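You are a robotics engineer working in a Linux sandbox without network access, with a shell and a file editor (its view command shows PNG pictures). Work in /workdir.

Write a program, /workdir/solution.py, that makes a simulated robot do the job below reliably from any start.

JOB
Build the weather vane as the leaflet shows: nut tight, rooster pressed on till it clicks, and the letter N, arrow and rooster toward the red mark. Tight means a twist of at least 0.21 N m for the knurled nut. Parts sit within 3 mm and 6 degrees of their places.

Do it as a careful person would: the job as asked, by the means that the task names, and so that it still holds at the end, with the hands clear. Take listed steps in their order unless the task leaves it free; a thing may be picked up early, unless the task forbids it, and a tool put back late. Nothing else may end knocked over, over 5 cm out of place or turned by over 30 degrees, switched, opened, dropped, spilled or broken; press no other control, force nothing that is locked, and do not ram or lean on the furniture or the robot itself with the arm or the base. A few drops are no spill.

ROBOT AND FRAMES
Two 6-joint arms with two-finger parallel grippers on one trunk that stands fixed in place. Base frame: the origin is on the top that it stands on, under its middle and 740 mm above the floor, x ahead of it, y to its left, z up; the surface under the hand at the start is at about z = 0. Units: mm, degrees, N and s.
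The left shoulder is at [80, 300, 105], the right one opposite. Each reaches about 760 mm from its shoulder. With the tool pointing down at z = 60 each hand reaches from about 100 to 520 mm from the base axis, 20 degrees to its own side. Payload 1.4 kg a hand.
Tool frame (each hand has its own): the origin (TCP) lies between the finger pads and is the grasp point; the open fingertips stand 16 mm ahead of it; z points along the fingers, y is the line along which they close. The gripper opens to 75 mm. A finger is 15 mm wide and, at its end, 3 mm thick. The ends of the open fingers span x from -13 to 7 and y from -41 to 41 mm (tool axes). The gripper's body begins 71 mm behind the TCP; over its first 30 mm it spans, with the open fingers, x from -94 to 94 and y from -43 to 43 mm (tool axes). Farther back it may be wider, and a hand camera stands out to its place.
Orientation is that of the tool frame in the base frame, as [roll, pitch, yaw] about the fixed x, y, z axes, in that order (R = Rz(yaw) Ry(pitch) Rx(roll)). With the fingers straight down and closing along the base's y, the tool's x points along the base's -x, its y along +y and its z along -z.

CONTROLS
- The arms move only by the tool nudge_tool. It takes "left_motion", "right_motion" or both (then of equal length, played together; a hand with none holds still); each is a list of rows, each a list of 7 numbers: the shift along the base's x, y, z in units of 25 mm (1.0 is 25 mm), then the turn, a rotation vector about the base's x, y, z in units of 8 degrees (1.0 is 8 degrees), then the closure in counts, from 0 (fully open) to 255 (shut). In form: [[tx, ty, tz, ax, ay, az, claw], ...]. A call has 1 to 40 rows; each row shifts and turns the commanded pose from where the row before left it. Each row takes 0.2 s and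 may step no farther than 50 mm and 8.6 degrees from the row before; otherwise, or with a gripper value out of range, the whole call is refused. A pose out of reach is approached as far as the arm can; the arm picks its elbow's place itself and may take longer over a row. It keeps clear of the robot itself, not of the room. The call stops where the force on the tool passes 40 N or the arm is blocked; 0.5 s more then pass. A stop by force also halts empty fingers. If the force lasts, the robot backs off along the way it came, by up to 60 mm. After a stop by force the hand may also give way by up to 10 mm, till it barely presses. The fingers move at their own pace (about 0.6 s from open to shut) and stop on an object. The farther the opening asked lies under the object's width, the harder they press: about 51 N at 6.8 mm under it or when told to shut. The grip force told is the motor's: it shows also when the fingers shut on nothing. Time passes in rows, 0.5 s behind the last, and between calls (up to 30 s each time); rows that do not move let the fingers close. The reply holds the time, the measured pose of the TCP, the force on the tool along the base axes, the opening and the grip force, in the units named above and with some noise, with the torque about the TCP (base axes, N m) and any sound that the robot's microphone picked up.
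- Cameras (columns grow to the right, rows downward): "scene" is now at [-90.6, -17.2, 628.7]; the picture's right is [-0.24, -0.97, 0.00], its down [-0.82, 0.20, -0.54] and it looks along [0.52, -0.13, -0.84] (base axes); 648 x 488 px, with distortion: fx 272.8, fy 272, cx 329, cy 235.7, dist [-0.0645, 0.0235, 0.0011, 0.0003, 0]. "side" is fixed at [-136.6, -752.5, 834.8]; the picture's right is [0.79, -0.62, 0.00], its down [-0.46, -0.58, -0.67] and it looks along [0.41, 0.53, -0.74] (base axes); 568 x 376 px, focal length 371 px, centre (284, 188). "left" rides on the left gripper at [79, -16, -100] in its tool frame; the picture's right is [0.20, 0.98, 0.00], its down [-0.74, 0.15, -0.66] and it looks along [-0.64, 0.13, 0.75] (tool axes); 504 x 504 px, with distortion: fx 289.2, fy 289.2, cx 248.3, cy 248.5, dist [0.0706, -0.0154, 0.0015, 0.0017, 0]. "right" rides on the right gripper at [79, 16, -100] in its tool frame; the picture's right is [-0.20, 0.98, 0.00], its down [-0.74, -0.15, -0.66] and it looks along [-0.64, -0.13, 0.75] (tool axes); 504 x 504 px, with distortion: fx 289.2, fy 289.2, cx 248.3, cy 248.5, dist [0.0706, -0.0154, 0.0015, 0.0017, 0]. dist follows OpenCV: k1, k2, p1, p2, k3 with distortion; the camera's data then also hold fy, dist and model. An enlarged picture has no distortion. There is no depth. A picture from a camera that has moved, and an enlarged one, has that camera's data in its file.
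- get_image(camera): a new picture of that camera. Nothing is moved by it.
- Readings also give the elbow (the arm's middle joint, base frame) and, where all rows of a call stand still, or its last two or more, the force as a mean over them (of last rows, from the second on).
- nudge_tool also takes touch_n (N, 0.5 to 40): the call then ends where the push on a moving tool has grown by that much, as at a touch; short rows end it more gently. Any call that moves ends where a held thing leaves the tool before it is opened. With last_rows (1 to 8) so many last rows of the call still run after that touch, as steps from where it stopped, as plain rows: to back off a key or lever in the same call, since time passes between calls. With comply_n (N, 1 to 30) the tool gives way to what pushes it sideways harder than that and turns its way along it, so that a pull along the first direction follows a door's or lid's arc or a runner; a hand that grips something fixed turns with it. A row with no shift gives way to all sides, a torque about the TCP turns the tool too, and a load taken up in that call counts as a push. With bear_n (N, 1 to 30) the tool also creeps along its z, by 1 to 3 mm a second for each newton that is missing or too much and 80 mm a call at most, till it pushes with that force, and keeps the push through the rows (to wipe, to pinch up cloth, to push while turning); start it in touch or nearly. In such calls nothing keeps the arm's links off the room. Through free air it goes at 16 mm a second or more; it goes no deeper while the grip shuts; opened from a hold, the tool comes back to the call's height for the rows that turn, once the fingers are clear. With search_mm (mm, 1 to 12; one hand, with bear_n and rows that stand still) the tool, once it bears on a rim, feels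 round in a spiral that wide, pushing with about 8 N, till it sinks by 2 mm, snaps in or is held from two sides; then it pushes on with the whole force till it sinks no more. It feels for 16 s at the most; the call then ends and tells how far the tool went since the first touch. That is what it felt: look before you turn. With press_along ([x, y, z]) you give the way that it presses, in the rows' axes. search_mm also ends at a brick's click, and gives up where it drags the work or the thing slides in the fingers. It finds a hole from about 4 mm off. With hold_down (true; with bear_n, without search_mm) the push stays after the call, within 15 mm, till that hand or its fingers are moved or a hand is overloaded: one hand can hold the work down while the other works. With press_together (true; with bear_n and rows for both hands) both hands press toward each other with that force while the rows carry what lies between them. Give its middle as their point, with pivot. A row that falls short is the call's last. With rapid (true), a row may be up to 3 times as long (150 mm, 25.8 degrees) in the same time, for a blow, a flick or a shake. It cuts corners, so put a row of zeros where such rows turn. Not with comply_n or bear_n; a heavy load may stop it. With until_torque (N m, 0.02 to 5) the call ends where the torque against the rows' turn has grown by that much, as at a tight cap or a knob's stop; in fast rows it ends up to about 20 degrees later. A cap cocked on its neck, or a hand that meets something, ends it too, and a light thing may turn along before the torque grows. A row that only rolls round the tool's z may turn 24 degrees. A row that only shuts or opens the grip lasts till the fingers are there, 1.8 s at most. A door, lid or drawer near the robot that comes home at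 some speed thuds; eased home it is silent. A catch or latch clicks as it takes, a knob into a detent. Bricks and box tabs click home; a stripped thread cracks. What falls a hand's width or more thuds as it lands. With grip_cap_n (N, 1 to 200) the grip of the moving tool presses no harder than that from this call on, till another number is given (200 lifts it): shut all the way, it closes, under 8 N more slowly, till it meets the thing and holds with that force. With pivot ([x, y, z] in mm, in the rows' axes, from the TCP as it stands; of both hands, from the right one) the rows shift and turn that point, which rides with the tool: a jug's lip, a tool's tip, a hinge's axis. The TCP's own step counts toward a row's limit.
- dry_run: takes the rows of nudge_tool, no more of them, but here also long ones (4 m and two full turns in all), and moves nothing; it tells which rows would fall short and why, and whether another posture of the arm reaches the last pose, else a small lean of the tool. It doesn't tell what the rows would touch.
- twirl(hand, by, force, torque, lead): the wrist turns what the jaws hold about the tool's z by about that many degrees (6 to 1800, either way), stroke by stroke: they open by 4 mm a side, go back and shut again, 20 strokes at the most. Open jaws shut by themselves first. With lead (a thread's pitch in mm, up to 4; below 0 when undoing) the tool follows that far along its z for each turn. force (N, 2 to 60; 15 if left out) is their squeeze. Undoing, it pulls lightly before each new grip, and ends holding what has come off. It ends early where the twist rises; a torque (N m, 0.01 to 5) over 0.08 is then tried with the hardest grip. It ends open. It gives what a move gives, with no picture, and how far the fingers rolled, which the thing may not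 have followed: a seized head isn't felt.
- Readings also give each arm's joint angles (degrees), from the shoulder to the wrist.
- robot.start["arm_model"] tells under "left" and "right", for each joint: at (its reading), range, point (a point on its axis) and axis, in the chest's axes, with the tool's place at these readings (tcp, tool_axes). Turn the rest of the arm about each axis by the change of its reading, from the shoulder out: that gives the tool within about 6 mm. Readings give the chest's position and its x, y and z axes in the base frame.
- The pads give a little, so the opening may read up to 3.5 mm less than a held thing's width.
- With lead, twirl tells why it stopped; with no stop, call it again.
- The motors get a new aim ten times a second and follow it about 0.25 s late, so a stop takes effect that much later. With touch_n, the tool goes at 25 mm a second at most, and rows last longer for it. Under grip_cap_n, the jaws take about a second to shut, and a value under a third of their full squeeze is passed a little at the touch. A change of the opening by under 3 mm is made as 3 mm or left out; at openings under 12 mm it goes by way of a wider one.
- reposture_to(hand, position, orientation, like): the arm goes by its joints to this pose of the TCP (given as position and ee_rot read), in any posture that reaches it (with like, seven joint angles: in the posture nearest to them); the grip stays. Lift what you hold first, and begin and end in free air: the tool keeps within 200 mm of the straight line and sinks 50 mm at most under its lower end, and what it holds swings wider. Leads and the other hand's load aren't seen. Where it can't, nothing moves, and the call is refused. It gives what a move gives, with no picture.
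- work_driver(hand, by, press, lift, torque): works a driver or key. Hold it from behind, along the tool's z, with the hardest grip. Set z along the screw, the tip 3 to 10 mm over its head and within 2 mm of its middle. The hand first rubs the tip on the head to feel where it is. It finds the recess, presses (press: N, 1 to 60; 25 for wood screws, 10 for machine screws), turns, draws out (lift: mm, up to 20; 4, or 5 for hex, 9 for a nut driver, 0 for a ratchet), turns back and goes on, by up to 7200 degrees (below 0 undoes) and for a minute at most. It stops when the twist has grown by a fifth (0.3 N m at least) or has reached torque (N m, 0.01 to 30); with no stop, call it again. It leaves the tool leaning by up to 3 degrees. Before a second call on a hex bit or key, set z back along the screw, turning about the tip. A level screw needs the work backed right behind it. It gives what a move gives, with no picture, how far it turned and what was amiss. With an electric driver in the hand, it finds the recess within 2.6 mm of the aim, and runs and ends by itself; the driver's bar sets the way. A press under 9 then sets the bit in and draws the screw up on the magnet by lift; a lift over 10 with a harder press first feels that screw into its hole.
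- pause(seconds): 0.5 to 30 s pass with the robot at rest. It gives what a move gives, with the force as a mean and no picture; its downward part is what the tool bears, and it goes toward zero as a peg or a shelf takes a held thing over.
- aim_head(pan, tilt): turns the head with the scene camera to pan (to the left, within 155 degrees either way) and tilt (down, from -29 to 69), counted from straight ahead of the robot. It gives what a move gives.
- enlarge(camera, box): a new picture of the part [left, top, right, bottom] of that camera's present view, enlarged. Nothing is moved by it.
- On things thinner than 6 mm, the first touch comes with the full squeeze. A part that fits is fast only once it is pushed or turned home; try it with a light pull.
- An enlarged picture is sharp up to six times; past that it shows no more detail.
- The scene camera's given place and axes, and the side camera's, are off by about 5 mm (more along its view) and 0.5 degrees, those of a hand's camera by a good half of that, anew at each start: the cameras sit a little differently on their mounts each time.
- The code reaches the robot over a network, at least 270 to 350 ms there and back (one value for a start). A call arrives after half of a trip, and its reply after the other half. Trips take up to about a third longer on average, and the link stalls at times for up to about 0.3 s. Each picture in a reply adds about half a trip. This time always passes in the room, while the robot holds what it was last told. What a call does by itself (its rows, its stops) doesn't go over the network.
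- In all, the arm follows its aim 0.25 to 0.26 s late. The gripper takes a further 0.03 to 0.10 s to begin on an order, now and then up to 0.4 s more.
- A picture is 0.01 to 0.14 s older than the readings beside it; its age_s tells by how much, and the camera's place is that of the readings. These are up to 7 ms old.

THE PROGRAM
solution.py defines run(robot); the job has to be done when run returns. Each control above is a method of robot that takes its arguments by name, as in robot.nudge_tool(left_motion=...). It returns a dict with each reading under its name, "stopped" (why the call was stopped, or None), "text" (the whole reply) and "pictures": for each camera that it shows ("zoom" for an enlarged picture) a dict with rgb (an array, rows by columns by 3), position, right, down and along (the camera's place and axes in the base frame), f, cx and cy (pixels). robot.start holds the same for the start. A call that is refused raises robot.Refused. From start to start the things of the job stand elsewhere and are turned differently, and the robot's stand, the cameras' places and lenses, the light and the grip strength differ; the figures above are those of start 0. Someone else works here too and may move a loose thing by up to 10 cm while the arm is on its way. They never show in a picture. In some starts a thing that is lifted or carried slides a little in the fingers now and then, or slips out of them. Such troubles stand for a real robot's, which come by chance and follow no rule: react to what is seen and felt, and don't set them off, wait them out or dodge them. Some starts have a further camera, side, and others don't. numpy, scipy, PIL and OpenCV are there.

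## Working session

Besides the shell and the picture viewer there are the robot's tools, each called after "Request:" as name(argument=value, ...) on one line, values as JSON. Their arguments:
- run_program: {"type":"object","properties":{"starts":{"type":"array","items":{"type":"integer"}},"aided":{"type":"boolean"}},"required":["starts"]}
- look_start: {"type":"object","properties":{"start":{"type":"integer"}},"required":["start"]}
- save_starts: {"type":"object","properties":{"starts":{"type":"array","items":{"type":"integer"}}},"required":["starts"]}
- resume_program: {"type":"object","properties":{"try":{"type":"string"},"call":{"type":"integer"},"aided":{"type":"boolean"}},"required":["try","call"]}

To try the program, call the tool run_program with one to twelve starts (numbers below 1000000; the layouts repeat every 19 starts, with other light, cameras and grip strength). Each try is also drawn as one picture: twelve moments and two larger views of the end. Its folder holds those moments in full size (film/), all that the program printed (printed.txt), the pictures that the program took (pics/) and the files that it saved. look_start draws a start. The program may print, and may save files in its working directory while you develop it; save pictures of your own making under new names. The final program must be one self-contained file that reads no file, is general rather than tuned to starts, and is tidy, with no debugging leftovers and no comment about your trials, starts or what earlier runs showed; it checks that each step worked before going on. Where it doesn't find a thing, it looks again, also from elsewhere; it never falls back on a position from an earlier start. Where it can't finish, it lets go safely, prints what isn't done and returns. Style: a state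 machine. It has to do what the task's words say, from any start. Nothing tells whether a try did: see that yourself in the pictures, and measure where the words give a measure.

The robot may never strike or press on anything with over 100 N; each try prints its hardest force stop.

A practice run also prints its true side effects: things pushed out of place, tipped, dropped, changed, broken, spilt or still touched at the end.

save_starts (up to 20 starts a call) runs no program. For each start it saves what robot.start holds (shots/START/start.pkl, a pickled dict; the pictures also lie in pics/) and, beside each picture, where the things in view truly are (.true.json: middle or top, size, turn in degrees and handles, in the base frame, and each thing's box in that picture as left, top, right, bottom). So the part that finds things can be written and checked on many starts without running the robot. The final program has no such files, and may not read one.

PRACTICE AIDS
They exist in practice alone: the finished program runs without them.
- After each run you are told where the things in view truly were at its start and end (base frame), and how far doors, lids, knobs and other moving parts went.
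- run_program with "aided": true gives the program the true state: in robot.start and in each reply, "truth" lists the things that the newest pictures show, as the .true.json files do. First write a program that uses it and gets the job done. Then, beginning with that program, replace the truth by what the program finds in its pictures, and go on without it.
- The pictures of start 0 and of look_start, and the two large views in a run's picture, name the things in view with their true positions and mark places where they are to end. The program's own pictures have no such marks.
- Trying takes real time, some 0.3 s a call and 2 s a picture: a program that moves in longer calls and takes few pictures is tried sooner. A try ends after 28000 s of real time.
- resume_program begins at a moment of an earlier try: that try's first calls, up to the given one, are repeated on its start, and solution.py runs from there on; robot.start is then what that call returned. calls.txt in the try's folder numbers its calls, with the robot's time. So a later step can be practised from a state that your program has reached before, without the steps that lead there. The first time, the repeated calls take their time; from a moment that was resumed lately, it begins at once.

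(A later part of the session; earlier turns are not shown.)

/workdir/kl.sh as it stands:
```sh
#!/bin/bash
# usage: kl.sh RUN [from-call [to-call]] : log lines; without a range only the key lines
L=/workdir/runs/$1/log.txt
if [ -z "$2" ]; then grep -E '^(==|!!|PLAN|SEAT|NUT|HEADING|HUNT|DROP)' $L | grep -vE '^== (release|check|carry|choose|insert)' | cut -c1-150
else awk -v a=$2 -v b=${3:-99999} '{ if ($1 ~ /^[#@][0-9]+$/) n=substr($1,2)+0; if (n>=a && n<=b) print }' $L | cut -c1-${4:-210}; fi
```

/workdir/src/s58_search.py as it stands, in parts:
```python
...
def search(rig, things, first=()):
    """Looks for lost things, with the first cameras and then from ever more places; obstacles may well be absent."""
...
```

```bash
cd /workdir && ./kl.sh 034_start42 465 492 175 | head -48
```

```text
 @465 mast found 0.83 n101 off[ 0.9 -2.4 4.2 -0. -0.7 0.4] sd[0.5 0.8 1.6 0.7 1.1 0.4] cpu0.0
 @465 cross found 0.86 n482 off[-0.6 1.4 0.2 -1.3 -0.1 -0.5] sd[0.5 0.8 1.9 0.6 0.9 0.4] cpu0.1
 @465 S found 0.89 n410 off[ 0. 0.8 -2.2 -0.7 -0.5 -0.3] sd[0.6 0.9 1.6 1.3 2.5 1.2] cpu0.1
SEAT S [-0.2 -0. 0.14 -0.19 -0.75 -0.4 ] mast 1.0 cross 0.1
== choose S call 465 t896 real803
== choose N call 465 t896 real803
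== pick N call 465 t896 real803
#466 t901.8 l n20 d[-123.6 543.3 66.8 5.9 10.2 129.8] c0 -> p[257.5, 461.1, 302.6] F[1.7, 1.0, 1.7] M[0.01, -0.01, 0.0] gap75.1/0 
PLAN N right tilt 48 w 30 cost 1.4 turn 0 skew 0 -> cross final [ 393. -377. 154.]
#467 t903.3 r n3 d[-15.3 0.2 14.3 0. 0. -0. ] c113 -> p[349.7, -216.4, 212.2] F[-0.6, -0.3, -1.3] M[0.01, -0.02, 0.02] gap41.9/0 
#468 t906.5 r n12 d[-206.6 94.4 6.7 3.4 4.1 33.6] c102 -> p[141.6, -121.9, 219.1] F[1.2, -0.8, -1.2] M[0.02, 0.01, 0.06] gap44.8/0 
#469 t908.4 r n5 d[-13.2 -9.3 38.7 -0. -0. -0. ] c102 -> p[128.3, -130.9, 257.9] F[1.0, -0.5, -2.4] M[0.03, 0.03, 0.07] gap44.8/0 
#470 t911.0 r n9 d[ 32.2 7.1 -124.5 -24.9 26.3 25.1] c0 -> p[161.6, -125.6, 134.1] F[-0.6, -0.4, 1.6] M[-0.04, 0.0, -0.04] gap74.8/0 
 @471 holder found 0.84 n166 off[-2.4 0.4 0.8 -0.3 -0.1 -0.2] sd[1.8 1.6 1.9 0.3 0.5 0.4] cpu0.1
 @471 N found 0.95 n449 off[-0.2 0.2 0.2 0.1 -0.2 -0.3] sd[0.4 0.5 1.3 0.6 0.6 0.5] cpu0.0
#472 t916.1 r n17 d[-21. 2.4 -48.8 25.1 -25.6 -24.6] c102 -> p[139.4, -122.5, 84.9] F[0.2, 0.2, 1.8] M[-0.02, 0.02, 0.0] gap44.8/0 
 @473 holder found 0.89 n232 off[-0.5 0. 1.4 -0.4 0.1 0.1] sd[1.6 1.4 1.8 0.3 0.4 0.3] cpu0.1
 @473 rooster found 0.90 n191 off[-0. 0.3 0.2 -0. -0.1 0.1] sd[0.3 0.5 1.3 0.2 0.3 0.2] cpu0.0
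 @473 W found 0.83 n104 off[ 1.3 2. -5.1 0.3 -0.1 -0.4] sd[0.5 0.6 1. 0.4 0.4 0.5] cpu0.0
 @473 N found 0.91 n373 off[-0.9 -0.9 3.4 0.5 0.5 -0. ] sd[0.5 0.6 1.3 0.4 0.6 0.3] cpu0.0
#474 t918.7 r n5 d[ 15.7 9. -16.9 0. 0.1 -0.3] c102 -> p[156.0, -113.4, 68.3] F[-2.3, 0.2, 0.4] M[-0.03, -0.04, -0.04] gap44.8/0 
 @475 holder found 0.90 n249 off[-0.9 -0.7 3.8 -0.4 -0. 0.1] sd[0.7 0.7 1.2 0.3 0.4 0.2] cpu0.0
 @475 rooster found 0.85 n157 off[-0.2 0.2 0.1 -0.1 -0. 0.2] sd[0.3 0.4 1.3 0.2 0.3 0.2] cpu0.0
 @475 W found 0.90 n92 off[-0.5 -0.3 -0.4 -0.3 0. 0. ] sd[0.4 0.4 0.9 0.7 0.8 0.3] cpu0.0
 @475 N found 0.88 n369 off[ 0.2 0.3 -0.3 0.1 0. -0.3] sd[0.2 0.3 0.8 0.3 0.4 0.2] cpu0.0
#476 t921.2 r n5 d[ 15.7 10.1 -18. 0.3 -0.1 0.2] c102 -> p[172.6, -102.9, 49.7] F[-0.3, -0.3, 1.5] M[-0.03, -0.02, -0.01] gap44.8/0 
#477 t922.9 r n1 d[0. 0. 0. 0. 0. 0.] c255 {'grip_cap_n': 200} -> p[172.6, -103.1, 49.0] F[-0.41, -0.29, 0.26] M[0.03, 0.0, 0.0] gap29.4/53 
#478 t925.4 r n8 d[ 0.3 0.6 28. 0.3 -0.1 0. ] c255 -> p[172.3, -103.0, 76.8] F[-0.4, 0.0, -1.7] M[0.05, 0.01, -0.03] gap29.2/53 
== carry N call 478 t925 real820
 @479 N found 0.87 n380 off[-0.2 -0.1 -1.1 -0.7 0.1 0. ] sd[0.8 0.7 1.3 1.5 0.8 0.7] cpu0.0
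LOAD True [ 0.3 -0.94 -0.16 0.66 -0.03 0.1 ]
PLAN N right tilt 47 w 30 cost 0.0 turn 0 skew None -> cross final [ 393. -377. 154.]
#480 t928.6 r n5 d[ 0.4 -0. 38. -0. 0. 0. ] c108 -> p[172.0, -102.3, 115.9] F[0.9, -0.78, -1.59] M[0.0, 0.03, 0.01] gap43.2/0 
DROP N call 480 [172.0, -102.3, 115.9]
#481 t929.8 r n1 d[0 0 0 0 0 0] c255 -> p[171.9, -102.5, 116.4] F[0.5, -0.5, -0.77] M[0.05, 0.03, -0.02] gap0.0/26 
!! TROUBLE carry N call 481 Trouble('the N slipped out of the fingers')
== recover N call 481 t930 real825
#482 t930.9 r n1 d[0. 0. 0. 0. 0. 0.] c255 -> p[171.9, -102.5, 116.4] F[0.45, -0.92, -0.91] M[0.02, 0.02, 0.03] gap0.0/26 
#483 t931.9 l n1 d[ 0.5 -0.2 -0.3 0.1 -0.2 -0.6] c0 -> p[257.5, 460.6, 302.7] F[-0.2, 0.7, -0.6] M[0.0, -0.01, -0.02] gap75.1/0 
== choose N call 483 t932 real826
== find N call 483 t932 real826
 @485 holder found 0.75 n345 off[-1.6 0.2 1.1 0.2 -0. 0.1] sd[1.3 1.4 3. 0.2 0.4 0.4] cpu0.1
 @485 holder found 0.76 n348 off[-1.8 0.1 1.4 0.5 -0.2 0.2] sd[4.2 3.2 4.1 1. 2.9 3. ] cpu0.1
 @485 rooster found 0.83 n315 off[ 0.1 0.3 0.7 0.1 -0. -0.2] sd[0.4 0.9 2.7 0.2 0.2 0.2] cpu0.0
 @485 N found 0.47 n107 off[-0.8 0.4 -0.3 0.9 -1. -1.2] sd[0.5 1.2 2.7 1.2 2. 2. ] cpu0.0
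 @485 N found 0.72 n132 off[-2. -5.2 -3.7 22.5 -5.7 -6.6] sd[1.1 3.1 4. 3.2 4.6 4.6] cpu0.0
== choose N call 485 t932 real828
== pick N call 485 t932 real828
```

```bash
cd /workdir && ./kl.sh 034_start42 486 515 150 | head -60; sed -n '/^class Match/,$p' src/s30_vision.py
```

```text
#486 t936.9 r n9 d[ 1.6 0.7 126. -0.1 0.2 0.1] c255 -> p[174.0, -101.3, 242.3] F[-1.1, 1.3, 1.1] M[-0.02, 0.0, -0.02] gap0.0/26 
#487 t938.9 r n6 d[ -31.8 -2.4 -146.5 -23. 1.1 4.9] c102 -> p[142.0, -103.8, 96.8] F[0.0, -0.7, 1.4] M[-0.05, 0.03, 0.01] gap44.8/0 
 @488 holder found 0.64 n186 off[-0.2 0.2 0.7 -0.3 0.2 -0. ] sd[1.4 1.3 1.6 0.3 0.3 0.3] cpu0.1
 @488 holder found 0.60 n179 off[-0.2 0.2 0.7 -0.3 0.2 0. ] sd[4.2 1.8 4.2 1.3 3.8 1.4] cpu0.1
 @488 rooster found 0.85 n171 off[-0.1 0.2 0.1 -0.1 -0.1 -0.1] sd[0.3 0.4 1.3 0.2 0.2 0.2] cpu0.0
 @488 N found 0.08 n472 off[ 0.6 0.8 2. 0.4 3.6 -2.2] sd[0.4 2.2 1.5 0.3 0.8 0.5] cpu0.1
 @488 N found 0.21 n383 off[ -2.8 -9.6 10.1 3.7 -21.6 11.4] sd[3.9 2.5 4.2 1.3 3.9 1.4] cpu0.1
!! TROUBLE pick N call 488 Trouble('the N is not where it was')
== recover N call 488 t939 real831
#489 t940.9 r n1 d[ 1. 0.7 1.9 0.2 -0.1 0.2] c102 -> p[142.8, -102.9, 97.2] F[0.7, -0.6, -1.3] M[-0.03, 0.02, -0.01] gap44.8/0 
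#490 t941.9 l n1 d[ 0. 0.1 0.1 -0. -0. -0.4] c0 -> p[258.0, 460.5, 302.8] F[-0.9, 0.0, -0.3] M[-0.01, 0.02, -0.03] gap75.1/0 
== choose N call 490 t942 real832
== find N call 490 t942 real832
 @492 holder found 0.38 n442 off[ 1.8 4. 15.5 0.9 -0.8 1.2] sd[7.9 2.5 7.9 0.8 3.8 1. ] cpu0.1
#499 t955.2 r n15 d[ 101.8 -353.2 193.5 10.5 -7.2 -80.4] c0 -> p[244.4, -458.1, 290.2] F[-0.2, 0.1, -0.5] M[-0.06, -0.02, -0.01] gap74.8/0 
 @502 holder found 0.52 n457 off[ 4.5 -4.5 4.2 -0.2 0.4 0.2] sd[8.1 6.9 5.1 0.2 2.1 3.4] cpu0.1
 @504 holder found 0.72 n241 off[ 2.5 0.4 -1.1 -0.5 0. -0. ] sd[3. 2.4 3.6 0.2 0.5 0.5] cpu0.1
 @504 holder found 0.75 n241 off[ 2.5 0.1 -2.1 -0.9 0.1 -0.1] sd[5. 3.7 4.5 1. 2.9 3. ] cpu0.1
 @504 rooster found 0.63 n132 off[ 0. -0.2 0.1 -0.1 -0.1 -0. ] sd[0.4 1. 2.8 0.2 0.3 0.2] cpu0.0
 @504 E found 0.91 n55 off[-0.1 0.1 0.4 -0. 0. -0. ] sd[0.4 0.9 2.9 0.2 0.3 0.3] cpu0.0
#505 t964.8 r n15 d[-110.7 345.6 -180.3 4.9 5.7 62.2] c0 -> p[132.9, -109.4, 108.9] F[-0.5, 1.0, -0.2] M[0.0, 0.04, 0.02] gap74.8/0 
 @506 holder found 0.82 n281 off[-0.4 -0.1 1.6 -0.1 0.1 0.2] sd[1. 1. 1.5 0.3 0.3 0.3] cpu0.1
 @506 rooster found 0.79 n202 off[-0. -0. 0.6 -0.1 -0.1 -0. ] sd[0.3 0.4 1.3 0.2 0.2 0.2] cpu0.0
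 @506 W found 0.95 n40 off[-0.3 -0.2 0.2 -0.9 0.4 -0.1] sd[0.4 0.4 1.1 0.7 0.6 0.3] cpu0.0
 @506 N found 0.14 n462 off[-1.5 -1.1 3.4 1.9 -0.1 -0.7] sd[0.5 0.8 1.1 1.2 2.4 1.3] cpu0.1
 @506 N found 0.95 n469 off[-2.1 -5.8 0.3 18.3 -8.4 13.8] sd[1.2 3.9 1.8 3.3 5.4 3.4] cpu0.1
== choose N call 506 t965 real850
== pick N call 506 t965 real850
PLAN N right tilt 48 w 30 cost 3.5 turn 0 skew 0 -> cross final [ 393. -377. 155.]
#507 t969.5 r n5 d[ 10.9 -13. 109.3 6.3 -11.4 10.2] c102 -> p[144.1, -124.8, 219.4] F[0.4, -0.5, -0.1] M[0.03, 0.02, 0.02] gap44.8/0 
#508 t971.4 r n5 d[ 0.5 0.1 42. -0.1 0.1 0. ] c102 -> p[146.3, -124.1, 261.2] F[0.5, -0.4, -1.3] M[0.01, -0.01, 0.01] gap44.8/0 
#509 t974.1 r n9 d[ 15.9 0.4 -128.2 -25.3 26.6 25.6] c0 -> p[163.2, -125.3, 133.3] F[-0.2, -0.4, 0.3] M[-0.03, 0.0, 0.01] gap74.8/0 
 @510 holder found 0.79 n165 off[-1.8 0.2 0.2 -0.3 -0. -0.2] sd[1.5 1.5 1.7 0.3 0.3 0.3] cpu0.1
 @510 holder found 0.79 n165 off[-1.7 0.1 0.3 -0.3 0. -0.1] sd[4.3 2.8 3.7 1.1 3.3 2.5] cpu0.1
 @510 N found 0.94 n449 off[-0.1 -0.1 -0. -0. -0.6 0.3] sd[0.5 0.5 1.4 0.5 0.5 0.5] cpu0.0
#511 t979.8 r n20 d[-21.7 3.5 -48. 17.9 -32.7 -22.3] c102 -> p[140.1, -120.3, 86.1] F[1.0, -0.1, 0.7] M[0.01, -0.01, 0.03] gap44.8/0 
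 @512 holder found 0.92 n235 off[-0.9 0.2 0.7 -0.3 0. 0.1] sd[1.4 1.4 1.7 0.3 0.3 0.3] cpu0.1
 @512 rooster found 0.87 n210 off[ 0. 0.2 -0.3 -0. -0. 0.1] sd[0.3 0.5 1.3 0.2 0.3 0.2] cpu0.0
 @512 W found 0.92 n130 off[-0.4 -0.1 0.4 -0.2 0.1 -0. ] sd[0.4 0.4 1. 0.5 0.6 0.3] cpu0.0
 @512 N found 0.92 n415 off[ 0.1 0.3 -1. 0.2 0.1 0.1] sd[0.2 0.4 0.9 0.3 0.4 0.3] cpu0.0
#513 t982.4 r n5 d[ 17. 8.3 -19. 0. 0.3 -0.1] c102 -> p[157.5, -112.3, 67.8] F[-1.3, 0.5, 1.0] M[-0.04, 0.01, -0.02] gap44.8/0 
 @514 holder found 0.91 n246 off[-0.7 -0.1 1.1 -0.1 -0.1 -0. ] sd[0.7 0.7 1.1 0.2 0.2 0.2] cpu0.0
 @514 rooster found 0.87 n178 off[-0.3 0.1 -0.3 -0.1 -0. 0.1] sd[0.3 0.3 1.1 0.2 0.2 0.2] cpu0.0
 @514 W found 0.93 n95 off[ 0. -0. -0.3 -0.1 -0.1 0.1] sd[0.3 0.3 0.9 0.5 0.5 0.2] cpu0.0
 @514 N found 0.91 n374 off[ 0.1 0.1 -0.3 -0. 0. -0.1] sd[0.2 0.3 0.8 0.3 0.3 0.2] cpu0.0
#515 t984.9 r n5 d[ 14.7 9. -17.2 -0.1 -0.2 -0.1] c102 -> p[171.6, -103.4, 50.0] F[-1.0, 0.3, 0.8] M[0.01, -0.01, 0.01] gap44.8/0 
class Match:
    """A shape laid on a picture's edges, given its expected pose in the camera's frame and that pose's covariance.

    The result is the pose, the share of edges found, and what the picture tells (information and pull) about it.
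    """

    def __init__(self, view, shape, expected, covariance, faces, worth=25):
        self.view, self.shape, self.expected, self.covariance, self.faces = view, shape, expected, covariance, faces
        self.worth, self.prior = worth, np.linalg.inv(covariance)
        self.pose, self.found, self.count = expected, 0.0, 0
        self.information, self.pull = np.zeros((6, 6)), np.zeros(6)
        edges = Edges(view, shape, expected, faces)
        self.unhidden = edges.unhidden
        if len(edges.points) < 10:
            return
        results = [self.refine(*start) for start in self.starts(edges)]
        most = max(result[3] for result in results)
        best = max(results, key=lambda result: result[0] * min(result[3] / (0.85 * most + 1), 1))
        _, self.pose, self.found, self.count, self.information, self.pull = best

    def distance(self, covariance):
        """By how many standard deviations what was seen differs from the expected pose, were this its covariance."""
        drive = self.pull + self.information @ difference(self.pose, self.expected)
        step = np.linalg.solve(self.information + np.linalg.inv(covariance), drive)
        free = np.linalg.solve(self.information + self.prior, drive)
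        return float(np.sqrt(max(drive @ (free - step) + free @ self.prior @ free, 0)))

    def starts(self, edges):
        """Poses to begin from, each with the search distance that it needs."""
        arms = carry(self.expected, edges.points) - self.expected[:3, 3]
        middle = arms.mean(0)
        sight = unit(middle + self.expected[:3, 3])
        across = np.linalg.svd(sight[None])[2][1:]
        motion = np.c_[across, np.cross(middle, across) * DEG]
        spread = motion @ self.covariance @ motion.T
        gain = self.covariance @ motion.T @ np.linalg.inv(spread + 0.1 * np.eye(2))
        rest = self.covariance - gain @ motion @ self.covariance
        depth = np.sqrt(sight @ rest[:3, :3] @ sight)
        size = np.percentile(norm(arms - middle), 90)
        values, axes = np.linalg.eigh(rest[3:, 3:])
        sway = 0 if self.shape.round and abs(axes[:, 2] @ self.expected[:3, 2]) > 0.9 else np.sqrt(values[2]) * DEG * size
        reach = 3 * np.sqrt(np.linalg.eigvalsh(spread)[1])
        zoom = depth * size / norm(self.expected[:3, 3])
        if max(reach, 3 * sway) < 2.5:
            return [(self.expected, 2.5)]
        count = int(min(2.5 * sway / max(2, size / 25), 12))
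        trials = []
        for share in np.linspace(-2.5, 2.5, 2 * count + 1) if count else [0]:
            guess = moved(self.expected, rest[:, 3:] @ axes[:, 2] / np.sqrt(values[2]) * share)
            pixels, score = best_shift(self.view, Edges(self.view, self.shape, guess, self.faces, 200),
                                       min(max(reach, 2) * edges.scale, 200))
            pixel = self.view.project(middle + self.expected[:3, 3])
            step = (self.view.ray(pixel + pixels) - self.view.ray(pixel)) * (middle + self.expected[:3, 3])[2]
            trials.append((score * (1 - 0.01 * share ** 2), moved(guess, gain @ across @ step)))
        trials.sort(key=lambda trial: -trial[0])
        reach = float(np.clip(2 + 2 * zoom + min(sway, 1.5), 2.5, 8))
        return [(where, reach) for _, where in trials[:2] + [(0, self.expected)]]

    def refine(self, where, reach):
        found, total, drive = 0.0, np.zeros((6, 6)), np.zeros(6)
        for reach in (reach, (reach + 1) / 2, 1.2):
            edges = Edges(self.view, self.shape, where, self.faces)
            if len(edges.points) < 10:
                return -1.0, where, 0.0, 0, total, drive
            pixels = float(np.clip(reach * edges.scale, 3, 40))
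            edges.search(pixels)
            for share in (0.6, 0.45, 0.45, 0.3, 0.3, 0.2, 0.2):
                miss, weight, slope = edges.pull(where, max(pixels * share, 0.8))
                weight = weight * min(1, self.worth / (weight.sum() + 1e-9)) / np.hypot(0.4, 0.12 * edges.scale) ** 2
                total, drive = slope.T @ (slope * weight[:, None]), slope.T @ (weight * miss)
                # Blur and glare make a thing look stouter or slimmer all round, which says nothing about its distance.
                link, stout = slope.T @ (weight * edges.outer), weight @ edges.outer + np.hypot(0.4, 0.1 * edges.scale) ** -2
                total, drive = total - np.outer(link, link) / stout, drive - link * ((weight * miss) @ edges.outer) / stout
                step = np.linalg.solve(total + self.prior, drive + self.prior @ difference(self.expected, where))
                where, drive = moved(where, step), drive - total @ step
            found = edges.support(where)
        off = difference(where, self.expected)
        return found - 0.003 * off @ self.prior @ off, where, found, len(edges.points), total, drive
```

```bash
cd /workdir && grep -H '^LOAD' runs/02[4-9]*/log.txt runs/03[0-4]*/log.txt | python3 -c "
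import sys,re,numpy as np
n=0
for l in sys.stdin:
    n+=1
    v=np.array(re.search(r'\[(.*)\]',l).group(1).split(),float)
    if 'False' in l or np.abs(v[:3]).max()>3 or np.abs(v[3:]).max()>4: print(l.strip()[5:])
print(n)"; grep -H '^OFF' runs/02[4-9]*/log.txt runs/03[0-4]*/log.txt | python3 -c "
import sys,re,numpy as np
n=0;last=None
for l in sys.stdin:
    n+=1
    v=np.array(re.search(r'grip \[(.*)\]',l).group(1).split(),float)
    k=l.split('[')[0]
    if (np.abs(v[:3]).max()>2.5 or np.abs(v[3:]).max()>3) and k!=last: print(k[5:],v);last=k
print(n)"; grep -c "slipped" runs/02[4-9]*/log.txt runs/03[0-2]*/log.txt
```

```text
034_start41/log.txt:LOAD False [ 0.35 -0.52 -2.19 0.3 0.68 0.45]
034_start41/log.txt:LOAD False [ 2.73 4.22 -3.77 5.54 10.18 -7.15]
034_start41/log.txt:LOAD False [ 2.73 4.22 -3.77 5.54 10.18 -7.15]
034_start41/log.txt:LOAD True [-3.2 4.51 4.09 5.96 13.8 -7.77]
034_start41/log.txt:LOAD True [-5.13 4.47 4.34 5.73 14.85 -8.65]
034_start41/log.txt:LOAD True [-5.39 4.35 4.52 5.62 14.86 -8.71]
034_start41/log.txt:LOAD False [-5.39 4.35 4.52 5.62 14.86 -8.71]
034_start41/log.txt:LOAD True [-5.62 4.29 4.56 5.56 15. -8.73]
034_start42/log.txt:LOAD True [-3.32 1.41 0.2 0.33 -3.03 -2.51]
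034_start42/log.txt:LOAD False [-0.36 0. -0.01 0. -0.3 -0.05]
146
024_start9/log.txt:OFF mast  [-0.57 -0.22  0.75 -1.52  7.27 -0.51]
025_start15/log.txt:OFF mast  [-0.32 -0.39  1.82  4.48 -0.92  2.87]
026_start5/log.txt:OFF arrow  [ 4.11  0.11  1.43 -0.3  -3.53  0.3 ]
027_start15/log.txt:OFF mast  [-0.38 -0.43  2.16  4.21 -0.75  2.78]
032_start38/log.txt:OFF mast  [-1.13 -0.66  2.16 -0.36  7.71 -0.15]
032_start39/log.txt:OFF N  [ 1.22  0.02  1.16 -0.09 -4.08  0.23]
032_start45/log.txt:OFF mast  [-0.21 -0.29 -0.54 -3.82 -3.05 -1.43]
034_start41/log.txt:OFF mast  [-2.89 -1.58 12.28  4.62  9.52  7.97]
034_start42/log.txt:OFF mast  [-6.06 -1.63  5.74 -5.26 -2.71 -1.42]
034_start42/log.txt:OFF S  [-0.82 -0.28  1.01 -3.59  1.89 -3.17]
511
runs/024_start4/log.txt:0
runs/024_start9/log.txt:0
runs/025_start15/log.txt:0
runs/025_start5/log.txt:1
runs/026_start15/log.txt:0
runs/026_start5/log.txt:0
runs/027_start12/log.txt:0
runs/027_start15/log.txt:0
runs/028_start26/log.txt:0
runs/028_start41/log.txt:1
runs/031_start26/log.txt:0
runs/031_start41/log.txt:0
runs/032_start38/log.txt:1
runs/032_start39/log.txt:2
runs/032_start40/log.txt:0
runs/032_start45/log.txt:0
```

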